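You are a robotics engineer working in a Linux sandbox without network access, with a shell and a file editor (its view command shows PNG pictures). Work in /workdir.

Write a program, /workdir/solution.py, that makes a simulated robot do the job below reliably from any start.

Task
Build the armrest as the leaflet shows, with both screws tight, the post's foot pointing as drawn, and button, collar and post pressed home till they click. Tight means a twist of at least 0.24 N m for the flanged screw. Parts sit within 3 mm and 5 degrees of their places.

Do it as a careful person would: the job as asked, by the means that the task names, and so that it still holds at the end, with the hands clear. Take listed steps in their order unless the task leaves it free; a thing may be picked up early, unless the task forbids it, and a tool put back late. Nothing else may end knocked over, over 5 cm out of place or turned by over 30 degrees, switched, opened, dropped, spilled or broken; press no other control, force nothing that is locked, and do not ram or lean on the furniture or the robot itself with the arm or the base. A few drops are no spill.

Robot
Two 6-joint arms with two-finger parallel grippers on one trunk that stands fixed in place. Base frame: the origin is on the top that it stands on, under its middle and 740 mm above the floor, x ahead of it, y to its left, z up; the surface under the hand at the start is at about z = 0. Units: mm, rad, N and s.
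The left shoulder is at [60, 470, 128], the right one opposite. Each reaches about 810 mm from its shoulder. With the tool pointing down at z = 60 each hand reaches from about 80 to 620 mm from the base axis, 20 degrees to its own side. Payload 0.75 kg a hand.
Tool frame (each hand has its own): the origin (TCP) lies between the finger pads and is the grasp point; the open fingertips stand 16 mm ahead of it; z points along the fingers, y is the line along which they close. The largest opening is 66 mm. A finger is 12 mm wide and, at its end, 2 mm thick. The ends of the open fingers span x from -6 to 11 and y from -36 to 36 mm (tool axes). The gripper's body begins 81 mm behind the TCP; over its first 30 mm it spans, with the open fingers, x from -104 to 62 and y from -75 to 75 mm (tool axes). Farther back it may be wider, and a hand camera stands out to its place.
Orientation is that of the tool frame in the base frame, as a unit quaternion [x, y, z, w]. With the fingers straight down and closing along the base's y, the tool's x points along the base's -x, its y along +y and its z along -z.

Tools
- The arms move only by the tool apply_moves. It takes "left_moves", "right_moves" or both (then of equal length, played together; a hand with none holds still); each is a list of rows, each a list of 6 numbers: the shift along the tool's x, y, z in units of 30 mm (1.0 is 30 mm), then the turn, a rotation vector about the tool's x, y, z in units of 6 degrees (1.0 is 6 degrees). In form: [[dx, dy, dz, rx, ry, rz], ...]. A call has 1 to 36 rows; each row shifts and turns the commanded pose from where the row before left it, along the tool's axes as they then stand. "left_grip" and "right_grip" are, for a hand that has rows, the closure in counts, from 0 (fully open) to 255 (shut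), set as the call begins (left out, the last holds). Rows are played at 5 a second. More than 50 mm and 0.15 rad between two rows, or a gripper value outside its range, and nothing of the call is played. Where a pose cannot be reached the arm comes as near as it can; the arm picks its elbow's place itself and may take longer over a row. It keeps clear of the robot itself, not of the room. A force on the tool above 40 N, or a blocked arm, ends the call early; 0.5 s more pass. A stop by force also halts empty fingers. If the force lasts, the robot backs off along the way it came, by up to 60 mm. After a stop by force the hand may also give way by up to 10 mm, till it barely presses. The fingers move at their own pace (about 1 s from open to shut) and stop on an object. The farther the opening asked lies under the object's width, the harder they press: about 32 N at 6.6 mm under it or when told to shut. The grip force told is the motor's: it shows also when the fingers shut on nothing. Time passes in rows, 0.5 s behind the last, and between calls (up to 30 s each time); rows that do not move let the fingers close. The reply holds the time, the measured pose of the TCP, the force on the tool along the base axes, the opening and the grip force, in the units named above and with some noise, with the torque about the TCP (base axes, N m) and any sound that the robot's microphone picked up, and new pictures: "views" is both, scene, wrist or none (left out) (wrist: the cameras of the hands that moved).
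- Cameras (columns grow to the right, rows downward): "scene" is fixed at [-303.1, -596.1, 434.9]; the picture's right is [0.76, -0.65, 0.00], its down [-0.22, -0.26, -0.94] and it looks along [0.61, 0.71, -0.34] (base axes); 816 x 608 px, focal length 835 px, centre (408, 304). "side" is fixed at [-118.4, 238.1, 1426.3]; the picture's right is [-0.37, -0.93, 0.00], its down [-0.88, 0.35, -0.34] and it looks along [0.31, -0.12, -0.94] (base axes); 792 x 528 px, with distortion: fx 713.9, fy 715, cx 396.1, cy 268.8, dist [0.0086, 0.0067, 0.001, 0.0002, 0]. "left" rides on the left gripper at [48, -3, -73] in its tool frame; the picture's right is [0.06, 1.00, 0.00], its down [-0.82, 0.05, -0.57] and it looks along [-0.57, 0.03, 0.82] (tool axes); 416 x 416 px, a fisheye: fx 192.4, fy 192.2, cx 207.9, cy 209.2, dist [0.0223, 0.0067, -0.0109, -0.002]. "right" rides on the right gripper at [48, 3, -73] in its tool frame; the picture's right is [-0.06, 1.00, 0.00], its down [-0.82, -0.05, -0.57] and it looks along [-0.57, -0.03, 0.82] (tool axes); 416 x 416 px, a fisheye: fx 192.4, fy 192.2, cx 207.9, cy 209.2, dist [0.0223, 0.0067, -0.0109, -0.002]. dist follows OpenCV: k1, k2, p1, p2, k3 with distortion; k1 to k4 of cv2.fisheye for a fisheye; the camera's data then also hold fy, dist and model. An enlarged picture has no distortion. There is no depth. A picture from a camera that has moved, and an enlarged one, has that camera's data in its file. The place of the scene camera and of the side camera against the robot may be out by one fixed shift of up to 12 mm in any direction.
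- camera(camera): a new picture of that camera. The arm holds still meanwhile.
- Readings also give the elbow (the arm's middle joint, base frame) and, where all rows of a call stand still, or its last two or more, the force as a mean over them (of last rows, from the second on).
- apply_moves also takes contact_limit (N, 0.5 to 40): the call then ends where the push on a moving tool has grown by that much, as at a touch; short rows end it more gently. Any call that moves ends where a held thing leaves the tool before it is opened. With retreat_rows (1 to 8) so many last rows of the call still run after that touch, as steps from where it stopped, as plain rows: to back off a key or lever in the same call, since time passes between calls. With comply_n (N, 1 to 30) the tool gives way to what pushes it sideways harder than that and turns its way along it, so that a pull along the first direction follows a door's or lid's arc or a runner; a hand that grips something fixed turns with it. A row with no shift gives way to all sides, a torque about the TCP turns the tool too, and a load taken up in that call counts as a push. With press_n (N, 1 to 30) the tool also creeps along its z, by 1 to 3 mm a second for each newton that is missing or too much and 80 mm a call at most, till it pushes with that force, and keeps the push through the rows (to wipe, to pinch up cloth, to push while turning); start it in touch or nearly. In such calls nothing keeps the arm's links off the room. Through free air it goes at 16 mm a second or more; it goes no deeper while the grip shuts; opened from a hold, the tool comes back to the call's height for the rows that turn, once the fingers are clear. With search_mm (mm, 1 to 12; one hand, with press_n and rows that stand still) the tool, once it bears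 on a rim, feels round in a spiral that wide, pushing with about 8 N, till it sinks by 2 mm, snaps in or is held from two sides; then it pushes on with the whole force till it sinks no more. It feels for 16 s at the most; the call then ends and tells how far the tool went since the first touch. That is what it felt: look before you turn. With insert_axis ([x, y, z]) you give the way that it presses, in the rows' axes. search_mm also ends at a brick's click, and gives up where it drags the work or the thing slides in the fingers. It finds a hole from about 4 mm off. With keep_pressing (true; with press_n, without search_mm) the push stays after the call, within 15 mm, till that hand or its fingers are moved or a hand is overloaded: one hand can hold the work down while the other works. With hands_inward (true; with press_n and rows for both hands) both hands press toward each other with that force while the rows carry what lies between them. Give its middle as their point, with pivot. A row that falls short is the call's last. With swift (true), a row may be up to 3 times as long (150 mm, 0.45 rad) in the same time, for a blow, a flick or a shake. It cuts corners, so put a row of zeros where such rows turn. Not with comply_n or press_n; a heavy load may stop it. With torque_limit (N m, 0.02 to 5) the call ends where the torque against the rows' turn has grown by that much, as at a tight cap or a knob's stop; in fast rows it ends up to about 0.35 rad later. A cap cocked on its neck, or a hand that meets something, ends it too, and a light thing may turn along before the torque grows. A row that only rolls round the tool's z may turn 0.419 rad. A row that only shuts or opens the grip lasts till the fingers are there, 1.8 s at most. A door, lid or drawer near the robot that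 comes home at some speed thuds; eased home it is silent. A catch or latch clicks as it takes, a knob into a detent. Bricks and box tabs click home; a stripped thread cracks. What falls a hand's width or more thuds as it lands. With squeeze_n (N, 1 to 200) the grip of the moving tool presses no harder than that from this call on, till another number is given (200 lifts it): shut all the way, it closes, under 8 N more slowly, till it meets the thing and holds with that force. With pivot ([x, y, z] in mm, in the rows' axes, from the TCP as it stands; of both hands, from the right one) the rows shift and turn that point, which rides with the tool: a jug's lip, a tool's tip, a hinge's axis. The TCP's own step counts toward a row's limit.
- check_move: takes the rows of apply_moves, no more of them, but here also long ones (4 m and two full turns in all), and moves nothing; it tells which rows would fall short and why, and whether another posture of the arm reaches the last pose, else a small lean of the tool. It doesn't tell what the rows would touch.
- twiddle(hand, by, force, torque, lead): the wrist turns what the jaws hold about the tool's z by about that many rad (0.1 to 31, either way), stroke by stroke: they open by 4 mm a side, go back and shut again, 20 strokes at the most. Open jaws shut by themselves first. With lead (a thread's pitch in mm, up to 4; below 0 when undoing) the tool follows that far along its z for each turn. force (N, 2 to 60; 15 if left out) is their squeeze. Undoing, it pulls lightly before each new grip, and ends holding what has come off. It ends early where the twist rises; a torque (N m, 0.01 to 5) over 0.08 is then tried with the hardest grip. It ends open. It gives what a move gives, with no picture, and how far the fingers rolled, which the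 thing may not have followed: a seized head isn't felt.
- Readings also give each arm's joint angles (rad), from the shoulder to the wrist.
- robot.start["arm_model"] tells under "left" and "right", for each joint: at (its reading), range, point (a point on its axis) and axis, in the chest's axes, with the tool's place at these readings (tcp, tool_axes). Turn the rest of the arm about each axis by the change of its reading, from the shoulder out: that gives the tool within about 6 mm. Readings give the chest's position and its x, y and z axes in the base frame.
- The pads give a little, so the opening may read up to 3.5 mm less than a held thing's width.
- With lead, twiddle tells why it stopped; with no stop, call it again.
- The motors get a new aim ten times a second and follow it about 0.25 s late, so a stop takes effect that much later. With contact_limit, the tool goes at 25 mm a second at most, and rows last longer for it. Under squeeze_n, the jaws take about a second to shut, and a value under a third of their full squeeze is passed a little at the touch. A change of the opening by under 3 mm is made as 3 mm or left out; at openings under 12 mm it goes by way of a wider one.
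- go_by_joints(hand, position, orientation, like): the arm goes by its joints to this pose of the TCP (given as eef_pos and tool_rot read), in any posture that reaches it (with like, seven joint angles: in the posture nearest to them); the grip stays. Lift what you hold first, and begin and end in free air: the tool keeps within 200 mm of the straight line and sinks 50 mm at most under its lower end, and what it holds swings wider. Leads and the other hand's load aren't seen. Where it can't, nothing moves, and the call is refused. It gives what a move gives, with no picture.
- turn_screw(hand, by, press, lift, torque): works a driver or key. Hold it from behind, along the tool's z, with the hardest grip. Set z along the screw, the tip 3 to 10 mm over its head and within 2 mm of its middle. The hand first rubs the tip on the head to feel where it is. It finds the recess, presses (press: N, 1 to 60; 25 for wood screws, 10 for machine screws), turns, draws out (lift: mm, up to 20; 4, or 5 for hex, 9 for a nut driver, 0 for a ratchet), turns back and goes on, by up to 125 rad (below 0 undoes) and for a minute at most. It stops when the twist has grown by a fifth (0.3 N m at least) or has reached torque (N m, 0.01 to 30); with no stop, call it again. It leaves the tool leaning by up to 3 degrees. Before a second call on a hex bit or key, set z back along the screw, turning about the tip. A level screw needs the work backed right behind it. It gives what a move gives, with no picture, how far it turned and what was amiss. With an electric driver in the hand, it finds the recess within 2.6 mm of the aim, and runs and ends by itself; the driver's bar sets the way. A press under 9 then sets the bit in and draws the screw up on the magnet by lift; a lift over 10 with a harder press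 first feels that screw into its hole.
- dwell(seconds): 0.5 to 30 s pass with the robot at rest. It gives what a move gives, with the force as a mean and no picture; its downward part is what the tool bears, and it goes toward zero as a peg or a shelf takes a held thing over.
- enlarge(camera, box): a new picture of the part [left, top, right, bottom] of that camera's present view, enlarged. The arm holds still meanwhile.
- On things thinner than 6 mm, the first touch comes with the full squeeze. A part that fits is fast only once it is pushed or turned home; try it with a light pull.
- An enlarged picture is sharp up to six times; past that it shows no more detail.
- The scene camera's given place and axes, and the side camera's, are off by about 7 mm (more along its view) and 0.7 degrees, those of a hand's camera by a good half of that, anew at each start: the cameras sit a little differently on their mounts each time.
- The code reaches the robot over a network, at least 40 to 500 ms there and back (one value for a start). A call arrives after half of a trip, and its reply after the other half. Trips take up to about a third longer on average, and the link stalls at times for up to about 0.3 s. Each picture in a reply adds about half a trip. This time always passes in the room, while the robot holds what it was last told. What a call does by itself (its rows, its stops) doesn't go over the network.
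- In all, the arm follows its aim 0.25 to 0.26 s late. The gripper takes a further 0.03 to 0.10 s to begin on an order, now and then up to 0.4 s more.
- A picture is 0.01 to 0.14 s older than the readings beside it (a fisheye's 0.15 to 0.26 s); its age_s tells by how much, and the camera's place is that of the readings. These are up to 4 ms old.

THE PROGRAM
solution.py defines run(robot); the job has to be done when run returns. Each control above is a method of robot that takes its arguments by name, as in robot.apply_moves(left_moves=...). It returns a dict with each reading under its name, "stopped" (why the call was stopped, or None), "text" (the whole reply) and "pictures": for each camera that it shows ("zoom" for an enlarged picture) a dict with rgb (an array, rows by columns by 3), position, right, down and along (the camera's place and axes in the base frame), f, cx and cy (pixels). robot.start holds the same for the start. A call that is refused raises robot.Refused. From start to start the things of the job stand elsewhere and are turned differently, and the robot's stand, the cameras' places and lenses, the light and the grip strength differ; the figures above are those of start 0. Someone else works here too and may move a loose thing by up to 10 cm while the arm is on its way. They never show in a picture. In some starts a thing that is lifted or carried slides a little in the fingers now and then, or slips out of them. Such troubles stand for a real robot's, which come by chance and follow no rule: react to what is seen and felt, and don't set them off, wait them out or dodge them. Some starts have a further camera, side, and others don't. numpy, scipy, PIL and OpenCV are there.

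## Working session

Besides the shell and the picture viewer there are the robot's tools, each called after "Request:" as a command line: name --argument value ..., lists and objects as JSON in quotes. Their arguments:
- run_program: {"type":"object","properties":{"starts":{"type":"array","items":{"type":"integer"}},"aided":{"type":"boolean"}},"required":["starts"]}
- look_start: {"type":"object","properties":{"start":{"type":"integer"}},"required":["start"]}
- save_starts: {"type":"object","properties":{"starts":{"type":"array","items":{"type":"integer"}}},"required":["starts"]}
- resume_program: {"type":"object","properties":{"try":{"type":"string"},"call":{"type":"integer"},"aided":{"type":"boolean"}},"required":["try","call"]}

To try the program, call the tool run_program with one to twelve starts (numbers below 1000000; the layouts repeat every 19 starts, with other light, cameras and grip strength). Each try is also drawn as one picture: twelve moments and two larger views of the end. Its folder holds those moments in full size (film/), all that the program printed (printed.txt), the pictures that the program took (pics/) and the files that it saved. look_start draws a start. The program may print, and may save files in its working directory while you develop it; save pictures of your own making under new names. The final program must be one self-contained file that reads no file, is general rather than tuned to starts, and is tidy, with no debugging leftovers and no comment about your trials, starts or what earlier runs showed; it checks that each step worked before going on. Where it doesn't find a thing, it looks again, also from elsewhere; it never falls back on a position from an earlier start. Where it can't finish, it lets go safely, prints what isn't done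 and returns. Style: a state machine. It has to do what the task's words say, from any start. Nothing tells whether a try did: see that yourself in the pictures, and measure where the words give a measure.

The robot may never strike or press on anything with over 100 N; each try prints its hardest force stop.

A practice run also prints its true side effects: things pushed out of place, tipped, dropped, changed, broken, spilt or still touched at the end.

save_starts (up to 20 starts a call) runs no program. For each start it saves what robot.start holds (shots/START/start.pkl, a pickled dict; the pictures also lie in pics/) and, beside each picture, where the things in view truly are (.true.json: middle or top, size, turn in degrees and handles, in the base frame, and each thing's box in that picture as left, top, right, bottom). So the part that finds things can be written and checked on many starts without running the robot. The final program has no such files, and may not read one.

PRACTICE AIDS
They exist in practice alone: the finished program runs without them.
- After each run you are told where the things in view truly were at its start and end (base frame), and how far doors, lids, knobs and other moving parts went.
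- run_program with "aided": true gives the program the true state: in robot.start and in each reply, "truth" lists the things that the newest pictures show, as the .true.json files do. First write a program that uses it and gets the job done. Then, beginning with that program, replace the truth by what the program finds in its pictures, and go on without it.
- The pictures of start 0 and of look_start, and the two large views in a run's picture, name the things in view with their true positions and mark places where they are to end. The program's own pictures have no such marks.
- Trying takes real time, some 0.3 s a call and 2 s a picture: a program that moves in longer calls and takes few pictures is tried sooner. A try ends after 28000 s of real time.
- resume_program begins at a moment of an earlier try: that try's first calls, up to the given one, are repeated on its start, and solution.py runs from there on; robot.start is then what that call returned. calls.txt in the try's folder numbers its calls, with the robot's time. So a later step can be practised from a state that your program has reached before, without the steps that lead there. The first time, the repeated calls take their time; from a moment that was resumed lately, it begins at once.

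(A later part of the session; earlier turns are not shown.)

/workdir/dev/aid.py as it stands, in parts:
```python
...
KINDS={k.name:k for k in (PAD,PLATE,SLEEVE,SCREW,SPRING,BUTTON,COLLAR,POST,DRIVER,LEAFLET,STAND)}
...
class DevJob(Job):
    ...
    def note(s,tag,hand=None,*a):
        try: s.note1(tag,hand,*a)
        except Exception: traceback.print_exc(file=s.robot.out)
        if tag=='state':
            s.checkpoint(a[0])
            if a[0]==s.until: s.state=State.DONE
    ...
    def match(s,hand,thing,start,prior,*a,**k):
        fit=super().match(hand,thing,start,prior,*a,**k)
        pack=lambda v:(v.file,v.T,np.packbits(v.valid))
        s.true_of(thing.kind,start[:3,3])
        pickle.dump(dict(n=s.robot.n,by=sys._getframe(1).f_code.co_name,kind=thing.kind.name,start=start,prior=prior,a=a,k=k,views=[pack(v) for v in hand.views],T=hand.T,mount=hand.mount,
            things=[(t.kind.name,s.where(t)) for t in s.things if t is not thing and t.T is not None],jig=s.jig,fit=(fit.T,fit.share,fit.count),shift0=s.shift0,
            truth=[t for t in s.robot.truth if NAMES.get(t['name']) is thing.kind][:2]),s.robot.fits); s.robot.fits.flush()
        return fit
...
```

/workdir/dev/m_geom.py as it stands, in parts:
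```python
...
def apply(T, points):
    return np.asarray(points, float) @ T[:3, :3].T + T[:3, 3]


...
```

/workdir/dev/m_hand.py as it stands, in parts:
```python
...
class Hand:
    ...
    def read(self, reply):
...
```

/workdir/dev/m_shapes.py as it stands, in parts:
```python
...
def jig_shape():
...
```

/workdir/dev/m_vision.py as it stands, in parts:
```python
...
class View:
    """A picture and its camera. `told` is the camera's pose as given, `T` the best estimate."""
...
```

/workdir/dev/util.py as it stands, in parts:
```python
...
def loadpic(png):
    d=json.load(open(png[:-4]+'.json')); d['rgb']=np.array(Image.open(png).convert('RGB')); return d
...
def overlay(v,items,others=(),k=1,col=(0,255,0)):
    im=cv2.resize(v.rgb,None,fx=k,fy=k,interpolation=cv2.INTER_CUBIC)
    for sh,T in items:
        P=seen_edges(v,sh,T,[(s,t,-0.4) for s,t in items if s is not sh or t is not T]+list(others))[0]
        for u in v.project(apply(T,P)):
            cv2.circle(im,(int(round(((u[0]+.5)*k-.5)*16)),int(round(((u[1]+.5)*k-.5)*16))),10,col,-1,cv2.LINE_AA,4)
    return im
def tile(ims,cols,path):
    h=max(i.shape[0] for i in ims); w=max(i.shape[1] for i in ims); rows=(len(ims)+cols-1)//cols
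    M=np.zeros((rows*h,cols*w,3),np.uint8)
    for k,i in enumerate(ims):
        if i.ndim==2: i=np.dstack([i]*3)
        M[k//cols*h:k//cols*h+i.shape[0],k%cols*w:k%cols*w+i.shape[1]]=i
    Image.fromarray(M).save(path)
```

```bash
cd /workdir; cat dev/m_work.py dev/m_screw.py dev/m_job.py
```

```text
from m_skill import *


# ---------------------------------------------------------------------------
# Fitting: setting a part into its place and pressing it home
# ---------------------------------------------------------------------------
class Seat:
    """Where a part goes, in the frame of the thing that takes it.

    Its underside meets that thing at height `mouth`, with `play` mm and `twist` degrees to spare, and
    is let go `short` of its place. `spots` (x, radius) are what to look at in lining it up."""

    def __init__(self, base, T, mouth, play, spots, twist=1.5, short=0.0, snaps=False):
        self.base, self.local, self.mouth, self.play, self.spots = base, T, mouth, play, spots
        self.twist, self.short, self.snaps = twist, short, snaps
        self.depth = mouth - T[2, 3]

    @property
    def T(self):
        return self.base.T @ self.local

    def at(self, height):
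        """The part's pose with its underside at this height over the mouth."""
        return self.T @ pose((self.depth + height) * EZ)


class Fitter(Handler):
    ENTRY = 6.0         # how far a part is lowered into a mouth to see whether it goes in

    def leaves(self, thing, seat):
        """For each hand and grasp, the stance in which it leaves the thing in its seat."""
        places = thing.kind.alike(seat.at(seat.short - seat.depth))
        return {hand: Planner(self, hand, thing).stances(places, lift=seat.depth - seat.short + 28, plays=self.SNUG)
                for hand in self.hands}

    @staticmethod
    def offers(leaves):
        return {hand: {grasp: 1.5 * stance.cost for grasp, stance in found.items()} for hand, found in leaves.items()}

    def mount(self, thing, seat):
        """Fetches a part, sets it into its seat and sees that it is there."""
        leaves = self.leaves(thing, seat)
        hand = self.fetch(thing, self.offers(leaves))
        leave = leaves[hand][hand.source.grasp]
        self.note("leave", hand, angle(leave.T[:3, 2], -EZ), leave.cost, leave.opening)
        self.travel(hand, leave.lifted)
        self.heard.clear()
        self.enter(hand, seat)
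        self.slide(hand, seat)
        if seat.snaps:
            self.press_home(hand)
        self.release(hand, leave.opening)
        self.confirm(hand, thing, seat)

    def study(self, hand, seat, wide=False):
        """Sees the held part and its seat in the same pictures."""
        if not self.still_holds(hand):
            raise Trouble("the part slipped out of the fingers")
        above = (self.where(hand.held)[2, 3] - seat.at(0)[2, 3]) / 2
        spots = [(apply(seat.at(above + min(hand.held.kind.middle[2], 10)), (x, 0, 0)), radius + above) for x, radius in seat.spots]
        if wide:
            self.look(hand, (seat.at(0)[:3, 3], 120), *spots)
        else:
            hand.pause()
            for spot in spots:
                hand.picture(*spot)
        self.refit(hand, seat.base)
        if not self.measure_hold(hand):
            raise Trouble(f"the {hand.held.kind.name} does not sit in the fingers as it should")
        T = self.tool_for(hand, seat.at(seat.short - seat.depth))
        if Planner(self, hand).room.clearance(placed_balls(T, hand_balls(round(hand.opening)))) < -2:
            raise Trouble(f"the {hand.held.kind.name} has shifted too far in the fingers")
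        return self.tool_for(hand, seat.at(0)), hand.hold[:3, 3]

    def enter(self, hand, seat):
        """Lines the held part up and lowers it into the mouth of its seat."""
        T, point = self.study(hand, seat, wide=True)
        hand.move(hand.over(T, point, 6), 6)
        hand.settle(T, point, 2, 2, height=6, within=3, tries=3)
        T, point = self.study(hand, seat)
        for attempt in range(7):
            aside = about(EZ, 120 * attempt) @ EX * (attempt > 2)
            hand.settle(shifted(T, aside), point, seat.play, (1.2, 1.2, seat.twist), height=5, within=2.5)
            goal = seat.at(-self.ENTRY)[2, 3]
            left = hand.lower(goal, point)
            self.note("lowered", hand, left, hand.force, apply(hand.T, point) - seat.at(0)[:3, 3])
            if left > self.ENTRY / 2:
                hand.rub(point, 1.5)
                left = hand.lower(goal, point)
                self.note("rubbed", hand, left, hand.force, apply(hand.T, point) - seat.at(0)[:3, 3])
            if left <= self.ENTRY / 2:
                return
            self.study(hand, seat)
            self.feel_depth(hand, seat.at(-0.4)[2, 3])
            T, point = self.tool_for(hand, seat.at(0)), hand.hold[:3, 3]
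            hand.relax()
            hand.step_joints(hand.sunk(-4, point) - hand.q, free=False)
        raise Trouble(f"the {hand.held.kind.name} does not go in")

    def feel_depth(self, hand, height):
        """A touch tells how far along the camera's line of sight the held part is."""
        place = hand.T @ hand.hold
        sight = unit(place[:3, 3] - (hand.T @ hand.mount)[:3, 3])
        hand.hold = inv(hand.T) @ shifted(place, sight * np.clip(height - place[2, 3], -3, 3) / min(sight[2], -0.5))

    def slide(self, hand, seat):
        """Takes the held part straight down till it is at its seat or meets resistance."""
        start = hand.T
        left = (start @ hand.hold)[2, 3] - seat.T[2, 3] - seat.short
        for travel in np.linspace(0, left, math.ceil(max(left - 1, 0) / 14) + 1)[1:]:
            hand.move(shifted(start, -travel * EZ), 4, free=False)
            self.note("slid", hand, (hand.T @ hand.hold)[2, 3] - seat.T[2, 3], hand.force)
            if hand.force[2] > 12:
                break

    def press_home(self, hand):
        """Pushes the held part down, harder and harder, till it clicks."""
        point = hand.hold[:3, 3]
        for force in (10, 14, 18, 22, 25, 28, 30, 32, 33, 33, 33, 34, 34):
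            if not self.clicked():
                hand.push(point, force)
                self.note("pushed", hand, force, apply(hand.T, point), hand.force, hand.opening)
        hand.relax()
        if not self.clicked():
            raise Trouble(f"the {hand.held.kind.name} did not click home")

    def clicked(self):
        return any(word in sound for sound in self.heard for word in ("snap", "click"))

    def confirm(self, hand, thing, seat):
        """Sees, with the fingers off it, that a part is down in its seat."""
        kind = thing.kind
        thing.T = kind.nearest(seat.T, thing.T)
        self.look(hand, (thing.middle, kind.radius + 14))
        goal, prior = thing.T, spread((1.5, 1.5, 3), (2.5, 2.5, 1.5))
        fits = [self.match(hand, thing, shifted(goal, height * EZ), prior) for height in (0, 5, 11)]
        fit = max(fits, key=lambda fit: fit.share - 0.01 * abs(fit.p[2] - goal[2, 3]))
        self.note("confirm", hand, thing, fit)
        thing.T = fit.T
        if fit.share < 0.4 and not seat.snaps:
            thing.lose()
            raise Trouble(f"the {kind.name} is not in its place")
        if not seat.snaps and (fit.p[2] - goal[2, 3] > 3 or angle(fit.T[:3, 2], goal[:3, 2]) > 8):
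            raise Trouble(f"the {kind.name} is not down in its place")
        thing.T, thing.fixed = goal, True
        self.refit(hand, thing)
from m_work import *


# ---------------------------------------------------------------------------
# The screws: run down with the fingers, tightened with the screwdriver
# ---------------------------------------------------------------------------
class Screwer(Fitter):
    LOOSE, SEATED = 44.4, 38.4      # heights of a screw's tip on the thread's start and when it is home
    NOSE = vec(0, 0, TIP[2])        # where the axis of the wrist's roll passes between the fingertips
    STROKE = 0.85                   # how far the wrist rolls to either side; the tower allows no more
    SQUEEZE = 24                    # with this grip the handle slips at about 0.5 N m, and spares the thread
    TIGHT = 0.5                     # the wrist's reading, friction included, that shows that twist

    def run_down(self, screw):
        """Turns a screw by its head, stroke by stroke, till it sinks no more."""
        side = np.sign(apply(inv(self.pad.T), screw.middle)[1])
        hand = self.hands[int(side < 0)]
        axes = self.pad.T[:3, :3] @ about(EZ, -90 * side) @ DOWN

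        def grasp():
            return pose(apply(screw.T, (0, 0, 13)) + TIP[2] * EZ, axes)

        above = Planner(self, hand).joints(shifted(grasp(), 22 * EZ))
        if above is None:
            raise Trouble("the screw is out of reach")
        self.travel(hand, above, 32)
        self.look(hand, (screw.middle, 120), (screw.middle, 22))
        heights, start = [], screw.T[2, 3]
        for _ in range(6):
            self.refit(hand, screw, 2.0)
            hand.move(hand.over(grasp(), self.NOSE, 5), 6, opening=18)
            hand.settle(grasp(), self.NOSE, 0.5, (0.8, 0.8, 3), height=4, within=2)
            hand.lower(apply(grasp(), self.NOSE)[2] - 1, self.NOSE, 4)
            self.strokes(hand, heights)
            screw.T[2, 3] = max(self.SEATED, start - (heights[0] - heights[-1] if heights else 0))
            hand.pause(opening=32)
            hand.move(shifted(grasp(), 22 * EZ), 6, free=False)
            hand.take_aim()
            hand.pause()
            hand.picture(screw.middle, 22)
            if self.bottomed(heights):
                break
        self.refit(hand, screw, 2.0)

    def bottomed(self, heights):
        """Whether the fingertips' heights on the flange show that turning gains nothing more."""
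        def gain(strokes):
            return heights[-strokes - 1] - heights[-1] if len(heights) > strokes else math.inf

        return gain(10) < 0.6 or (gain(3) < 0.3 and heights[0] - heights[-1] > 5.0)

    def strokes(self, hand, heights):
        """A few strokes with the fingertips resting on the flange, lifting them for the way back."""
        first, last = hand.aim[5] - self.STROKE, hand.aim[5] + self.STROKE
        centre, roll = apply(hand.T, self.NOSE), np.eye(6)[5]
        try:
            for _ in range(9):
                up, down = hand.aim.copy(), hand.aim.copy()
                up[1] = hand.sunk(-2.5, TIP)[1] + hand.lead[1] - Hand.FRICTION[1]
                down[1] = hand.sunk(10, TIP)[1] + hand.lead[1] + Hand.FRICTION[1]
                down[5] = first
                back = np.linspace(up, up + (first - up[5]) * roll, math.ceil((up[5] - first) / 0.41) + 1)
                hand.send([hand.aim, *back, down, down], opening=18, free=False)
                heights.append(apply(hand.chain.forward(hand.q), self.NOSE)[2])
                if self.bottomed(heights) or np.linalg.norm((apply(hand.T, self.NOSE) - centre)[:2]) > 2.2:
                    return
                hand.send(list(np.linspace(down, down + (last - first) * roll, 6)), opening=0, free=False)
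                self.note("stroke", hand, heights[-1], apply(hand.T, self.NOSE) - centre, hand.force, hand.torque[2], hand.opening)
        except Stopped:
            hand.pause(opening=18)

    def swing(self, hand, tip, span):
        """Joint angles that turn the upright screwdriver clockwise about its tip, or None.

        The wrist lies on its side, so that its pitch joint does most of the turning."""
        middle, room = heading(tip - hand.chain.shoulder), Planner(self, hand).room
        q, path = vec(math.radians(middle), 0.4, 1.4, math.pi / 2, 0.9, math.pi / 2), []
        scale = np.r_[0.05, 0.05, 0.05, np.radians([2, 2, 0.5]), 0.2]
        for turn in np.linspace(span, -span, 21):
            for damping in (4,) * (6 if path else 16) + (20, 20):
                T = hand.calibration.forward(q)
                driver = T @ hand.hold
                error = np.r_[tip - driver[:3, 3], np.cross(driver[:3, 2], EZ)[:2],
                              wrapped(math.radians(middle + turn - heading(T[:3, 2]))), math.pi / 2 - q[3]]
                J = np.r_[hand.slopes(q, hand.hold[:3, 3]), np.eye(6)[3:4]] / scale[:, None]
                step = np.linalg.solve(J.T @ J + damping ** 2 * np.eye(6), J.T @ (error / scale))
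                q = q + step / max(1, np.abs(step).max() / 0.3)
            within = np.all((q > hand.chain.limits[:, 0] + 0.05) & (q < hand.chain.limits[:, 1] - 0.05))
            balls = np.r_[placed_balls(T, hand_balls(34)), arm_balls(hand, q)]
            if not within or np.linalg.norm(error[:3]) > 0.5 or angle(driver[:3, 2], EZ) > 9 or room.clearance(balls) < 2:
                return None
            path.append(q)
        return path

    def widest_swing(self, hand, tip):
        for span in range(52, 30, -3):
            if self.swing(hand, tip, span):
                return span
        raise Trouble("the screwdriver cannot be turned on this screw")

    def tighten(self, hand, screw):
        """Turns a screw with the held screwdriver till two swings have met the full twist."""
        def head(height):
            return apply(screw.T, (0, 0, 16 + height))

        span = self.widest_swing(hand, head(0))
        above = self.swing(hand, head(25), span)
        if above is None:
            raise Trouble("the screwdriver cannot be brought over this screw")
        self.travel(hand, above[0])
        hand.pause(opening=0, squeeze_n=self.SQUEEZE)
        self.look(hand, (head(40), 120), (head(14), 30))
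        self.sight_tip(hand, screw)
        met = 0
        for _ in range(30):
            for height in (7, 5):
                path = self.swing(hand, head(0), span) or self.swing(hand, head(0), span - 3)
                if path is None:
                    raise Trouble("the screwdriver has shifted too far in the fingers")
                T, point = hand.calibration.forward(path[0]), hand.hold[:3, 3]
                if height == 7:
                    hand.glide([hand.sunk(-height, point, path[0])], 8)
                    hand.pause()
                    hand.picture(head(4), 22)
                    self.sight_tip(hand, screw)
            hand.settle(T, point, 0.8, 2.5, height=5, within=2.5)
            hand.lower(head(-3)[2], point)
            twist = self.turn(hand, path, point)
            met += twist > self.TIGHT
            hand.relax()
            hand.step_joints(hand.sunk(-9, point) - hand.q, rows=2, free=False)
            hand.glide([hand.sunk(-9, point, q) for q in path[::-1]], 26)
            if met == 2:
                hand.pause(opening=0, squeeze_n=200)
                hand.glide([above[0]], 8)
                return
        raise Trouble("the screw does not get tight")

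    def sight_tip(self, hand, screw):
        if not self.still_holds(hand):
            raise Trouble("the screwdriver slipped out of the fingers")
        self.refit(hand, screw)
        if not self.measure_hold(hand):
            raise Trouble("the screwdriver's tip is not to be seen")

    def turn(self, hand, path, point):
        """One swing with the bit pressed into the recess; tells the greatest twist that was read."""
        twist, slack, aims = 0.0, np.zeros(6), []
        for last, q in zip(path[:1] + path, path):
            slack = np.clip(slack + 5 * (q - last), -Hand.FRICTION, Hand.FRICTION) * (1, 0, 1, 1, 1, 1)
            aims.append(q + hand.lead + slack + hand.bearing(q, point, 11))
        for first, end in ((0, 2), (2, 9), (9, 15), (15, 19), (19, 21)):
            hand.send(hand.bridged(aims[first:end]), free=False)
            twist = max(twist, hand.torque[2]) if first else twist
            self.note("turn", hand, end, apply(hand.T, point), hand.force, hand.torque, hand.opening)
        return twist
from m_screw import *


# ---------------------------------------------------------------------------
# The job as a state machine
# ---------------------------------------------------------------------------
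class State(enum.Enum):
    SURVEY = "finding the parts"
    PLATE = "laying the plate over the studs"
    SLEEVE = "setting the sleeve over the studs"
    INSERT = "setting the screws in"
    RUN_DOWN = "running the screws down"
    TIGHTEN = "tightening the screws"
    STOW = "putting the screwdriver back"
    SPRING = "setting the spring in"
    BUTTON = "pressing the button home"
    COLLAR = "pressing the collar home"
    POST = "pressing the post home"
    CLEAR = "taking the hands clear"
    DONE = "done"


class Job(Screwer):
    TRIES = 6       # troubles in one state before the job is given up

    def __init__(self, robot):
        super().__init__(robot)
        self.state = State.SURVEY
        self.troubles = collections.Counter()
        self.tight = []

    def run(self):
        while self.state is not State.DONE and self.troubles[self.state] < self.TRIES:
            try:
                self.state = getattr(self, "do_" + self.state.name.lower())()
                self.note("state", None, self.state.name)
            except Trouble as trouble:
                print(f"{self.state.value}: {trouble}")
                self.troubles[self.state] += 1
                self.recover()
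        if self.state is State.DONE:
            print("The armrest is built.")
        else:
            states = list(State)
            print("Not done:", "; ".join(state.value for state in states[states.index(self.state):-2]))

    def recover(self):
        """Frees both hands, sets down what they still hold and takes them clear."""
        for hand in self.hands if self.jig is not None else ():
            for _ in range(3):
                try:
                    hand.relax()
                    if not self.still_holds(hand) and hand.opening < 15:
                        hand.pause(opening=15)
                    self.retreat(hand)
                    if hand.held:
                        self.put_back(hand)
                    break
                except Trouble as trouble:
                    print(f"freeing the {hand.side} hand: {trouble}")
        if self.troubles[self.state] == self.TRIES and self.jig is not None:
            with contextlib.suppress(Trouble):
                self.do_clear()

    # -- the states; each returns the next one ---------------------------------
    def do_survey(self):
        pictures = self.robot.start["pictures"]
        if self.troubles[self.state]:
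            for hand in self.hands:
                hand.move(hand.T @ pose((10, 0, -12), about(EZ, 12)))
            pictures = {name: self.call("camera", camera=name)["pictures"][name] for name in pictures}
        self.search(self.find_fixtures(pictures))
        return State.PLATE

    def do_plate(self):
        self.find_studs()
        self.mount(self.plate, Seat(self.pad, pose(PAD_TOP * EZ, about(EZ, -90)), STUD_TOP, 0.6, ((STUD, 34), (-STUD, 34)), 0.4, 4.5))
        return State.SLEEVE

    def do_sleeve(self):
        self.find_studs()
        self.mount(self.sleeve, Seat(self.pad, pose((PAD_TOP + 4) * EZ, about(EZ, -90)), STUD_TOP, 0.6, ((STUD, 34), (-STUD, 34)), 0.4))
        return State.INSERT

    def do_insert(self):
        loose = [screw for screw in self.screws if not screw.fixed]
        taken = [apply(inv(self.pad.T), screw.middle)[1] > 0 for screw in self.screws if screw.fixed]
        seats = [Seat(self.pad, pose((0, y, self.LOOSE)), STUD_TOP, 0.6, ((0, 20),), short=1.5)
                 for y in (-STUD, STUD) if (y > 0) not in taken]
        options = [(screw, seat) for screw in loose for seat in seats]
        self.mount(*min(options, key=lambda option: self.effort(*option)) if len(options) > 1 else options[0])
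        return State.INSERT if len(loose) > 1 else State.RUN_DOWN

    def effort(self, screw, seat):
        take = screw.T is not None and self.best_take(screw, screw.T, self.offers(self.leaves(screw, seat)))
        return take.cost if take else math.inf

    def do_run_down(self):
        for screw in self.screws:
            self.run_down(screw)
        return State.TIGHTEN

    def do_tighten(self):
        hand = self.fetch(self.driver, {self.hands[1]: dict.fromkeys(DRIVER.grasps, 0)})
        for screw in self.screws:
            if screw not in self.tight:
                self.tighten(hand, screw)
                self.tight.append(screw)
        return State.STOW

    def do_stow(self):
        hand = self.hands[1]
        if hand.held:
            self.put_back(hand)
        return State.SPRING

    def do_spring(self):
        self.mount(self.spring, Seat(self.sleeve, pose((BOSS, 0, 9)), BOSS_TOP, 0.7, ((0, 26),), short=6))
        return State.BUTTON

    def do_button(self):
        self.mount(self.button, Seat(self.sleeve, pose((BOSS, 0, 17.3)), BOSS_TOP + 10, 0.8, ((0, 30),), snaps=True))
        return State.COLLAR

    def do_collar(self):
        self.mount(self.collar, Seat(self.sleeve, pose((0, 0, 88.5)), TOWER_TOP, 0.7, ((0, 52),), snaps=True))
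        return State.POST

    def do_post(self):
        self.collar.T = COLLAR.nearest(self.collar.T, self.sleeve.T)
        self.mount(self.post, Seat(self.collar, pose((0, 0, -80)), 17, 1.0, ((0, 52),), snaps=True))
        return State.CLEAR

    def do_clear(self):
        for hand in self.hands:
            self.park(hand)
        return State.DONE


def run(robot):
    Job(robot).run()
```

```bash
cd /workdir; cat dev/aid.py; cat tmp/lg.sh tmp/ed.py; ls runs | tail -12; ls tmp | wc -l
```

```text
from m_job import *
import pickle, os, sys, copy, time, traceback
from util import overlay, tile
np.set_printoptions(linewidth=200,suppress=True,precision=1)
DEG=vec(1,1,1,57.3,57.3,57.3)
NAMES={'backing plate':PLATE,'arm sleeve':SLEEVE,'button spring':SPRING,'flanged screw':SCREW,'height button':BUTTON,'guide collar':COLLAR,'arm post':POST,'cross screwdriver':DRIVER,'arm pad':PAD}
KINDS={k.name:k for k in (PAD,PLATE,SLEEVE,SCREW,SPRING,BUTTON,COLLAR,POST,DRIVER,LEAFLET,STAND)}
class Rec:
    """dev wrapper: counts calls, remembers truth"""
    def __init__(s,robot,n=0):
        s.r=robot; s.Refused=robot.Refused; s.start=robot.start; s.n=n; s.time=robot.start.get('time_s',0); s.last=robot.start; s.truth=robot.start.get('truth',[]); s.out=open('log.txt','w',buffering=1); s.trace=open('trace.txt','w',buffering=1); s.fits=open('fits.pkl','wb')
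    def __getattr__(s,name):
        def f(**k):
            r=getattr(s.r,name)(**k); s.n+=1
            for cam,p in r.get('pictures',{}).items(): p['file']='%03d_%s'%(s.n,cam)
            if 'time_s' in r: s.time=r['time_s']; s.last=r
            if r.get('truth') and r.get('pictures'): s.truth=(r['truth']+s.truth)[:60]
            if r.get('stopped') or 'heard' in r:
                print(f'  [{s.n} {name}]',r.get('stopped'),r.get('heard'),file=s.out)
            return r
        return f
def fmt(x):
    if isinstance(x,(float,np.floating)): return '%.2f'%x
    if isinstance(x,np.ndarray): return '['+' '.join('%.1f'%v if np.abs(x).max()>2 else '%.2f'%v for v in x)+']'
    return str(x)
_send,_view=Hand.send,View.__init__
def traced(h,aims,opening=None,free=True,**o):
    a0,q0=h.aim.copy(),h.q.copy(); m=lambda x:' '.join('%4.0f'%(1e3*v) for v in x)
    try: return _send(h,aims,opening,free,**o)
    finally:
        r=h.cell.robot; pt=h.hold[:3,3] if h.held else TIP
        if hasattr(r,'trace'): print('%d %s %2d %-10s da %s |dq %s |a-q %s |ld %s |'%(r.n,h.side[0],len(aims),sys._getframe(2).f_code.co_name[:10],m(h.aim-a0),m(h.q-q0),m(h.aim-h.q),m(h.lead)),fmt(apply(h.T,pt)),fmt(h.force),'%.2f'%h.torque[2],h.opening,file=r.trace)
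def viewed(v,picture):
    _view(v,picture); v.file=picture.get('file')
Hand.send,View.__init__=traced,viewed
class DevJob(Job):
    shots=0; shift0=None; until=None
    def true_of(s,kind,p):
        ts=[t for t in s.robot.truth if NAMES.get(t['name']) is kind]
        if s.shift0 is None:
            pad=[t for t in s.robot.start.get('truth',[]) if t['name']=='arm pad']
            if not pad or s.jig is None: return ''
            s.shift0=s.jig@pose(-vec(*pad[0]['centre'])*(1,1,0))
        if not ts: return ''
        if kind is SCREW: ts=[t for t in ts if np.linalg.norm(apply(s.shift0,t['centre'])-p)<40] or ts
        t=ts[0]; e=p-apply(s.shift0,t['centre'])
        return 'ERR %s yaw %d tilt %d z %s'%(fmt(e),t['yaw'],t['tilt'],t['foot_top_z'][0])
    def note(s,tag,hand=None,*a):
        try: s.note1(tag,hand,*a)
        except Exception: traceback.print_exc(file=s.robot.out)
        if tag=='state':
            s.checkpoint(a[0])
            if a[0]==s.until: s.state=State.DONE
    def note1(s,tag,hand,*a):
        head=f'{s.robot.n} {s.robot.time:.0f}s {tag} {hand.side[0] if hand else ""}'; out=s.robot.out
        if a and isinstance(a[-1],Fit):
            thing,f=a; s.shots+=1; was=s.where(thing); p=apply(f.T,thing.kind.middle)
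            print(head,thing.kind.name,'sh %.2f n %d sc %.2f'%(f.share,f.count,f.score),'moved',fmt(np.r_[p-apply(was,thing.kind.middle),gap(f.T,was)[3:]*57.3]) if was is not None else '','p',fmt(p),'tilt %.0f'%angle(f.T[:3,2],EZ),s.true_of(thing.kind,p),f'#{s.shots}',file=out)
            if hand:
                V=sorted(hand.views,key=lambda v:v.f)
                items=[(thing.kind.shape,f.T)]+[(sh,T) for sh,T,g in s.screens(thing)]
                tile([overlay(v,items) for v in V],len(V),f'n{s.shots:03d}_{tag}.jpg')
        elif tag=='examine':
            s.shots+=1; best=a[3]
            print(head,fmt(a[0]),fmt(a[1]),' '.join('%s%d:%.2f'%(x[0][:3],x[1],x[2]) for x in a[2]),*[s.true_of(k,apply(T,k.middle)) for k,T in best],f'#{s.shots}',file=out)
            tile([overlay(v,[(k.shape,T) for k,T in best]) for v in hand.views],2,f'n{s.shots:03d}_{tag}.jpg')
        else: print(head,*[fmt(x) for x in a],file=out)
    def match(s,hand,thing,start,prior,*a,**k):
        fit=super().match(hand,thing,start,prior,*a,**k)
        pack=lambda v:(v.file,v.T,np.packbits(v.valid))
        s.true_of(thing.kind,start[:3,3])
        pickle.dump(dict(n=s.robot.n,by=sys._getframe(1).f_code.co_name,kind=thing.kind.name,start=start,prior=prior,a=a,k=k,views=[pack(v) for v in hand.views],T=hand.T,mount=hand.mount,
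            things=[(t.kind.name,s.where(t)) for t in s.things if t is not thing and t.T is not None],jig=s.jig,fit=(fit.T,fit.share,fit.count),shift0=s.shift0,
            truth=[t for t in s.robot.truth if NAMES.get(t['name']) is thing.kind][:2]),s.robot.fits); s.robot.fits.flush()
        return fit
    def run(s):
        try: super().run()
        except Exception:
            traceback.print_exc(file=s.robot.out); print('CRASH',traceback.format_exc().strip().split('\n')[-1][:200])
    def recover(s):
        print(s.robot.n,'TROUBLE',s.state.name,traceback.format_exc().strip().split('\n')[-1],[l.split(' in ')[-1] for l in traceback.format_exc().split('\n') if ' in ' in l and 'File' in l],file=s.robot.out)
        super().recover()
    def checkpoint(s,tag=''):
        r=s.robot; s.robot=None; views=[h.views for h in s.hands]
        for h in s.hands: h.views=[]
        pickle.dump(s,open(f'ck_{r.n}.pkl','wb')); s.robot=r
        for h,v in zip(s.hands,views): h.views=v
        print('checkpoint',r.n,tag,'real %.0f cpu %.0f'%(time.time()-T0,time.process_time()),file=r.out)
T0=time.time()
def restore(robot,path):
    c=pickle.load(open(path,'rb')); c.robot=Rec(robot,int(path.split('_')[-1][:-4]))
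    c.jig_shape,c.wall_shape,c.jig_spots=jig_shape(),wall_shape(),jig_spots_shape(); c.until=None
    for t in c.things: t.kind=KINDS[t.kind.name]
    for h in c.hands:
        if h.source and h.held: h.source.grasp=min(h.held.kind.grasps,key=lambda g:np.abs(g.tool-h.source.grasp.tool).sum())
    return c
def driver_pose(t): return pose((*t['centre'][:2],15.5),about(EZ,t['yaw']))@pose((100.5,0,0),about(EY,-90))
#!/bin/bash
# usage: lg.sh RUN [from-line]
d=$(ls -d /workdir/runs/$1* | head -1); tail -n +${2:-1} $d/log.txt | cut -c1-${3:-190}
def sub(path, old, new, count=1):
    path='/workdir/dev/'+path
    s=open(path).read()
    assert old in s, (path, old)
    open(path,'w').write(s.replace(old,new,count))
035_start32
035_start35
035_start4
036_start0
037_start0
038_start0
039_start0
040_start0
041_start0
042_start0
043_start0
044_start0
70
```

View /workdir/start0/pics/000_scene.png

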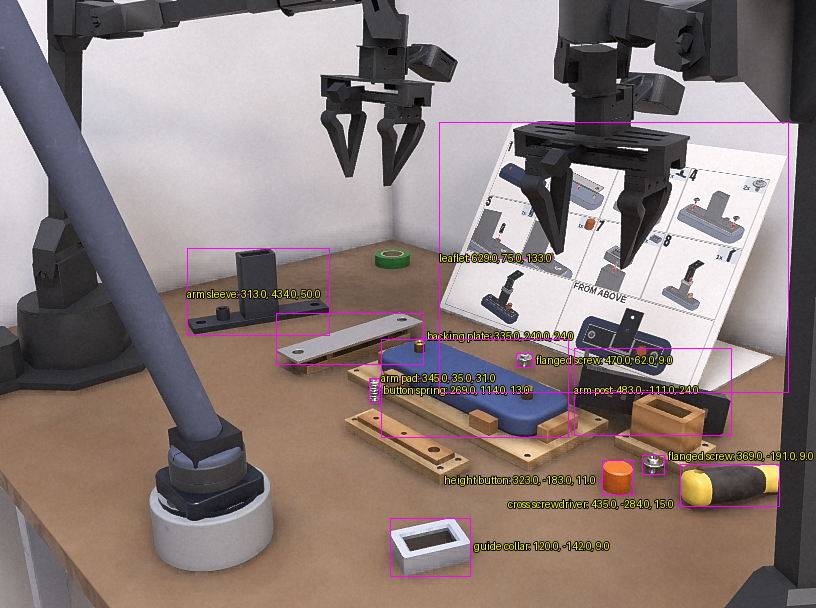

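```bash
cd /workdir; cat > build.py <<'EOF'
"""Joins dev/m_*.py into one file: build.py OUT"""
import re, sys, ast
ORDER='geom vision kin shapes hand parts plan cell find move stock skill work screw job'.split()
head=open('/workdir/dev/header.txt').read()
out=[]
for name in ORDER:
    lines=open(f'/workdir/dev/m_{name}.py').read().split('\n')
    lines=[l for l in lines if not re.match(r'from m_\w+ import \*',l) and not l.strip().startswith('self.note(') and not l.strip().startswith('self.cell.note(')]
    out.append('\n'.join(lines).strip('\n'))
text=head+'\n\n\n'.join(out)+'\n'
ast.parse(text)
assert '.note(' not in text
open(sys.argv[1],'w').write(text)
print(len(text.split('\n')),'lines; longest',max(map(len,text.split('\n'))))
EOF
cat > dev/header.txt <<'EOF'
"""Builds the armrest of the leaflet with a two-armed robot.

Things are found by colour and measured by fitting their edges in the hand cameras' pictures. The wooden
jig serves as the reference that corrects each arm's readings. `Job`, at the end, is the state machine.
"""
EOF
python build.py tmp/built.py; ls runs/039_start0 | head -30; ls runs/039_start0/pics | head; head -20 runs/039_start0/calls.txt; cat dev/util.py | head -40
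```

```text
2533 lines; longest 151
calls.txt
ck_154.pkl
ck_182.pkl
ck_259.pkl
ck_462.pkl
film
film.png
fits.pkl
log.txt
n021_refit.jpg
n022_inspect.jpg
n023_refit.jpg
n024_inspect.jpg
n025_refit.jpg
n026_hold.jpg
n027_refit.jpg
n028_hold.jpg
n029_confirm.jpg
n030_refit.jpg
n031_inspect.jpg
n032_refit.jpg
n033_hold.jpg
n034_refit.jpg
n035_hold.jpg
n036_confirm.jpg
n037_refit.jpg
n038_inspect.jpg
n039_refit.jpg
n040_hold.jpg
n041_refit.jpg
121_zoom.json
121_zoom.png
124_left.json
124_left.png
125_zoom.json
125_zoom.png
126_zoom.json
126_zoom.png
127_zoom.json
127_zoom.png
1 1.8 s apply_moves
2 1.9 s enlarge
3 3.0 s apply_moves
4 3.2 s camera
5 3.5 s enlarge
6 4.7 s apply_moves
7 4.9 s enlarge
8 6.0 s apply_moves
9 6.2 s camera
10 6.4 s enlarge
11 7.9 s go_by_joints
12 10.2 s apply_moves
13 11.1 s go_by_joints
14 14.6 s apply_moves
15 15.5 s apply_moves
16 15.7 s camera
17 15.9 s enlarge
18 18.8 s apply_moves
19 19.7 s apply_moves
20 19.9 s camera
import sys, pickle, json, glob, time
sys.path.insert(0,'/workdir/dev')
from m_vision import *
from PIL import Image, ImageDraw
def loadlog(run):
    return pickle.load(open(glob.glob(f'/workdir/runs/{run}*/log.pkl')[0],'rb'))
def loadpic(png):
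    d=json.load(open(png[:-4]+'.json')); d['rgb']=np.array(Image.open(png).convert('RGB')); return d
def ortho(views,x0,x1,y0,y1,z,s=3,grid=10):
    xs=np.arange(x1,x0,-1/s); ys=np.arange(y1,y0,-1/s)
    P=np.stack(list(np.meshgrid(xs,ys,indexing='ij'))+[np.full((len(xs),len(ys)),float(z))],-1)
    out=np.zeros(P.shape[:2]+(3,),np.uint8)
    for v in views:
        u=v.project(P); m=v.shows(u); out[m]=sample(v.rgb,u)[m]
    if grid:
        for x in range(int(np.ceil(x0/grid))*grid,int(x1),grid):
            r=int(round((x1-x)*s)); out[r:r+1,::3]=(255,0,0) if x%50==0 else (0,0,0)
            if x%20==0: cv2.putText(out,str(x),(0,r),0,0.35,(255,255,0))
        for y in range(int(np.ceil(y0/grid))*grid,int(y1),grid):
            r=int(round((y1-y)*s)); out[::3,r:r+1]=(255,0,0) if y%50==0 else (0,0,0)
            if y%20==0: cv2.putText(out,str(y),(r-8,10),0,0.35,(255,255,0))
    return out
def overlay(v,items,others=(),k=1,col=(0,255,0)):
    im=cv2.resize(v.rgb,None,fx=k,fy=k,interpolation=cv2.INTER_CUBIC)
    for sh,T in items:
        P=seen_edges(v,sh,T,[(s,t,-0.4) for s,t in items if s is not sh or t is not T]+list(others))[0]
        for u in v.project(apply(T,P)):
            cv2.circle(im,(int(round(((u[0]+.5)*k-.5)*16)),int(round(((u[1]+.5)*k-.5)*16))),10,col,-1,cv2.LINE_AA,4)
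    return im
def tile(ims,cols,path):
    h=max(i.shape[0] for i in ims); w=max(i.shape[1] for i in ims); rows=(len(ims)+cols-1)//cols
    M=np.zeros((rows*h,cols*w,3),np.uint8)
    for k,i in enumerate(ims):
        if i.ndim==2: i=np.dstack([i]*3)
        M[k//cols*h:k//cols*h+i.shape[0],k%cols*w:k%cols*w+i.shape[1]]=i
    Image.fromarray(M).save(path)
```

```bash
cd /workdir; tmp/lg.sh 039 1 170 | head -60
```

```text
105 146s refit l pad sh 0.91 n 99 sc 0.00 moved [-0.28 0.18 0.06 -0.04 0.00 -0.05] p [334.1 25.5 43.7] tilt 0 ERR [-0.0 0.6 12.7] yaw -90 tilt 0 z 12.0 #21
105 146s pick l sleeve 31.20 4.07 0.68 45
109 152s inspect l sleeve sh 0.70 n 792 sc 1.53 moved [-1.0 3.2 -0.3 -0.6 -1.1 0.4] p [300.8 421.9 50.6] tilt 4 ERR [-1.4 -2.0 0.6] yaw 164 tilt 0 z 0.0 #22
  [110 apply_moves] stopped in row 5 (left hand): the force on the tool passed its limit at 48 N (the readings are from after the stop); the commanded pose is now the mea
110 TROUBLE SLEEVE m_hand.Stopped: the left hand was stopped: stopped in row 5 (left hand): the force on the tool passed its limit at 48 N (the readings are from after th
120 163s refit l pad sh 0.89 n 98 sc 0.00 moved [0.04 -0.07 0.06 -0.04 0.01 0.00] p [334.2 25.4 43.7] tilt 0 ERR [0.0 0.5 12.7] yaw -90 tilt 0 z 12.0 #23
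120 163s pick l sleeve 31.20 3.91 0.69 45
124 169s inspect l sleeve sh 0.72 n 745 sc 1.57 moved [3.6 0.2 -0.5 -0.3 1.2 -0.0] p [304.4 422.0 50.1] tilt 3 ERR [-0.80 -1.86 0.06] yaw 164 tilt 0 z 0.0 #24
126 173s at grasp l [-0.20 -0.45 -0.21] [0.1 -0.2 3.1]
128 176s closed l 31.00 31.90 31.20
129 178s leave l 0.10 0.45 39
135 183s refit l pad sh 0.42 n 21 sc 0.00 moved [0.88 0.56 -0.00 0.00 0.00 0.15] p [335.1 26.0 43.7] tilt 0 ERR [0.9 1.1 12.7] yaw -90 tilt 0 z 12.0 #25
135 183s hold l sleeve sh 0.88 n 391 sc 0.00 moved [1.3 1.2 -1.8 0.0 -3.0 1.2] p [338.3 28.3 122.0] tilt 3 ERR [0.2 0.4 -3.0] yaw -88 tilt 3 z 73.0 #26
139 188s refit l pad sh 0.55 n 28 sc 0.00 moved [0.31 -0.20 -0.01 0.00 -0.00 0.05] p [334.5 25.2 43.7] tilt 0 ERR [0.3 0.3 12.7] yaw -90 tilt 0 z 12.0 #27
139 188s hold l sleeve sh 0.59 n 132 sc 0.00 moved [-0.1 -1.4 3.1 2.4 -0.8 -0.4] p [334.4 22.7 107.7] tilt 2 ERR [0.24 -0.21 0.66] yaw -90 tilt 0 z 57.0 #28
148 198s lowered l -0.79 [-4.7 7.6 -3.0] [0.8 -0.3 -6.8]
149 199s slid l 0.34 [2.1 -5.6 3.4]
154 203s confirm l sleeve sh 0.71 n 761 sc 0.00 moved [0.54 0.40 -1.31 -0.14 -0.65 0.26] p [335.0 25.7 90.9] tilt 1 ERR [0.86 0.78 -1.14] yaw -90 tilt 0 z 42.0 #29
154 203s refit l sleeve sh 0.76 n 847 sc 0.00 moved [0.23 0.17 -0.06 0.01 -0.01 0.41] p [334.7 25.4 92.1] tilt 0 ERR [0.55 0.54 0.11] yaw -90 tilt 0 z 42.0 #30
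154 203s state  INSERT
checkpoint 154 INSERT real 58 cpu 5
154 203s pick r screw 20 2.27 1.37 34
159 222s inspect r screw sh 0.95 n 141 sc 1.87 moved [-1.0 0.0 -2.0 -1.8 0.2 -0.2] p [357.2 -200.8 6.1] tilt 1 ERR [-1.0 0.3 -2.9] yaw -156 tilt 0 z 0.0 #31
161 226s at grasp r [-0.20 -0.68 -0.25] [0.1 0.8 2.7]
163 228s closed r 18.50 31.90 20
164 230s leave r 0.09 0.77 28
169 236s refit r pad sh 0.91 n 101 sc 0.00 moved [-0.19 -0.46 -0.00 -0.00 0.00 -0.03] p [334.3 24.7 43.7] tilt 0 ERR [0.1 -0.2 12.7] yaw -90 tilt 0 z 12.0 #32
169 236s hold r screw sh 0.92 n 103 sc 0.00 moved [-0.4 -0.8 2.5 1.7 -0.1 0.0] p [333.1 -60.6 90.4] tilt 1 ERR [-0.05 0.47 -0.62] yaw 88 tilt 1 z 82.0 #33
172 240s refit r pad sh 1.00 n 6 sc 0.00 moved [-0.27 0.37 0.00 -0.00 -0.00 -0.04] p [334.0 25.1 43.7] tilt 0 ERR [-0.1 0.2 12.7] yaw -90 tilt 0 z 12.0 #34
172 240s hold r screw sh 0.97 n 108 sc 0.00 moved [0.14 0.11 -0.30 -0.56 -0.27 -0.01] p [333.0 -60.0 62.6] tilt 1 ERR [-0.17 0.06 -1.37] yaw 88 tilt 1 z 55.0 #35
177 245s lowered r 0.32 [-2.8 -3.2 4.5] [-0.2 -0.4 -5.7]
182 249s confirm r screw sh 0.94 n 144 sc 0.00 moved [-0.40 -0.54 0.92 -0.27 -1.03 -0.00] p [333.8 -60.8 53.6] tilt 1 ERR [-0.39 0.31 -0.37] yaw 90 tilt 0 z 45.0 #36
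182 249s refit r screw sh 0.95 n 148 sc 0.00 moved [-0.30 -0.26 0.00 -0.00 -0.01 0.00] p [333.9 -60.5 52.7] tilt 0 ERR [-0.29 0.58 -1.29] yaw 90 tilt 0 z 45.0 #37
182 249s state  INSERT
checkpoint 182 INSERT real 107 cpu 14
182 249s pick l screw 20 8.81 1.77 34
187 259s inspect l screw sh 0.94 n 148 sc 1.92 moved [0.0 0.7 -0.1 2.0 -2.0 0.7] p [459.3 51.7 7.9] tilt 0 ERR [0.09 -0.18 -1.12] yaw 33 tilt 0 z 0.0 #38
192 266s at grasp l [0.70 -0.34 -0.50] [0.70 -1.00 1.80]
194 268s closed l 18.50 32.30 20
195 270s leave l 10.04 1.08 28
200 274s refit l pad sh 0.74 n 122 sc 0.00 moved [-0.30 -0.31 -0.05 -0.02 -0.00 0.05] p [334.0 24.4 43.7] tilt 0 ERR [-0.2 -0.5 12.7] yaw -90 tilt 0 z 12.0 #39
200 274s hold l screw sh 0.92 n 108 sc 0.00 moved [0.8 -0.2 2.8 0.4 -1.6 0.0] p [336.1 110.0 96.6] tilt 2 ERR [0.92 0.08 -0.35] yaw 5 tilt 1 z 88.0 #40
203 279s refit l pad sh 0.61 n 30 sc 0.00 moved [0.02 0.33 0.02 0.01 -0.00 -0.00] p [334.0 24.8 43.7] tilt 0 ERR [-0.1 -0.1 12.7] yaw -90 tilt 0 z 12.0 #41
203 279s hold l screw sh 0.94 n 112 sc 0.00 moved [-1.01 0.47 1.52 0.01 0.46 -0.01] p [333.1 108.3 66.7] tilt 1 ERR [-0.02 0.35 0.75] yaw 5 tilt 1 z 57.0 #42
206 282s lowered l 4.06 [0.1 0.4 10.0] [0.20 -0.04 -1.94]
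207 285s rubbed l 3.95 [-0.6 0.8 11.3] [0.2 -0.4 -2.0]
209 286s refit l pad sh 1.00 n 10 sc 0.00 moved [0.85 0.35 0.01 0.00 0.00 -0.14] p [334.9 25.1 43.7] tilt 0 ERR [0.7 1.2 12.7] yaw -90 tilt 0 z 12.0 #43
209 286s hold l screw sh 0.86 n 86 sc 0.00 moved [0.29 -0.11 -0.48 -0.75 -1.99 0.02] p [334.4 109.4 55.4] tilt 2 ERR [0.25 0.45 0.39] yaw 4 tilt 1 z 46.0 #44
214 291s lowered l 6.23 [-6.1 5.4 6.2] [-0.49 0.20 0.23]
215 294s rubbed l 6.01 [-2.3 1.3 8.7] [-0.12 -0.42 0.01]
217 295s refit l pad sh 0.75 n 9 sc 0.00 moved [1.26 -0.10 0.00 -0.00 0.00 -0.21] p [335.3 24.7 43.7] tilt 0 ERR [1.1 0.8 12.7] yaw -90 tilt 0 z 12.0 #45
217 295s hold l screw sh 0.91 n 96 sc 0.00 moved [1.2 -0.6 -2.3 -0.8 -1.6 0.0] p [335.2 108.7 55.7] tilt 2 ERR [0.05 -0.15 0.72] yaw 4 tilt 1 z 46.0 #46
224 303s lowered l 5.37 [-3.9 4.8 9.9] [0.18 0.48 -0.63]
225 306s rubbed l 5.24 [-2.2 3.6 11.2] [0.36 -0.09 -0.76]
227 306s refit l pad sh 0.22 n 2 sc 0.00 moved [0.48 -1.01 0.00 0.00 0.00 -0.08] p [334.5 23.8 43.7] tilt 0 ERR [0.3 -0.2 12.7] yaw -90 tilt 0 z 12.0 #47
227 306s hold l screw sh 0.86 n 85 sc 0.00 moved [0.56 -0.25 -1.26 0.05 0.21 0.00] p [335.0 109.4 55.9] tilt 1 ERR [-0.22 0.48 0.88] yaw 5 tilt 1 z 46.0 #48
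234 314s lowered l 9.37 [-1.3 3.9 7.2] [2.7 -1.6 3.4]
235 316s rubbed l 9.37 [0.5 -0.4 9.1] [3.3 -2.5 3.4]
237 317s refit l pad sh 0.49 n 30 sc 0.00 moved [0.97 -0.14 0.02 0.01 0.00 -0.16] p [335.0 24.6 43.7] tilt 0 ERR [0.8 0.7 12.7] yaw -90 tilt 0 z 12.0 #49
237 317s hold l screw sh 0.94 n 102 sc 0.00 moved [1.4 -0.7 -2.6 -0.2 -0.3 0.0] p [338.6 106.5 58.7] tilt 1 ERR [0.45 0.62 -0.27] yaw 4 tilt 1 z 50.0 #50
```

```bash
cd /workdir; cat > dev/fl.py <<'EOF'
"""loads fits.pkl of a run with its pictures"""
import sys; sys.path.insert(0,'/workdir/dev')
from aid import *
from util import *
import glob,re
def loadfits(run):
    d=sorted(glob.glob(f'/workdir/runs/{run}*'))[0]; F=[]; f=open(d+'/fits.pkl','rb')
    while True:
        try: F.append(pickle.load(f))
        except Exception: break
    pics=sorted(glob.glob(d+'/pics/*.png'),key=lambda p:int(os.path.basename(p).split('_')[0])); pics=[p for p in pics if not os.path.basename(p).startswith('000')]
    calls=[int(l.split()[0]) for l in open(d+'/calls.txt') if l.split()[-1] in('camera','enlarge')]
    m=dict(zip(calls[::-1],pics[::-1]))
    for r in F: r['paths']=[m.get(int(v[0].split('_')[0])) if v[0] else None for v in r['views']]; r['run']=os.path.basename(d)
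    return F
def views_of(r):
    V=[]
    for p,(fn,T,valid) in zip(r['paths'],r['views']):
        v=View(loadpic(p)); v.T=T; v.valid=np.unpackbits(valid)[:v.valid.size].reshape(v.valid.shape); V.append(v)
    return sorted(V,key=lambda v:v.f)
JS=jig_shape()
def others_of(r): return [(KINDS[k].shape,T,1.0) for k,T in r['things']]+[(JS,r['jig'],-0.6)]
def err_of(r,T):
    p=apply(T,KINDS[r['kind']].middle)
    if not r['truth'] or r['shift0'] is None: return None
    return min((p-apply(r['shift0'],t['centre']) for t in r['truth']),key=np.linalg.norm)
EOF
cat > tmp/t60.py <<'EOF'
import sys; sys.path.insert(0,'/workdir/dev')
from fl import *
F=loadfits('039'); print(len(F))
r=[r for r in F if r['by']=='inspect'][0]; print(r['paths'],[v[0] for v in r['views']])
V=views_of(r); k=KINDS[r['kind']]
tile([overlay(v,[(k.shape,r['fit'][0])]) for v in V],2,'/workdir/tmp/o.png')
EOF
python tmp/t60.py
```

```text
269
['/workdir/runs/039_start0/pics/131_left.png', '/workdir/runs/039_start0/pics/132_zoom.png'] ['108_left', '109_zoom']
```

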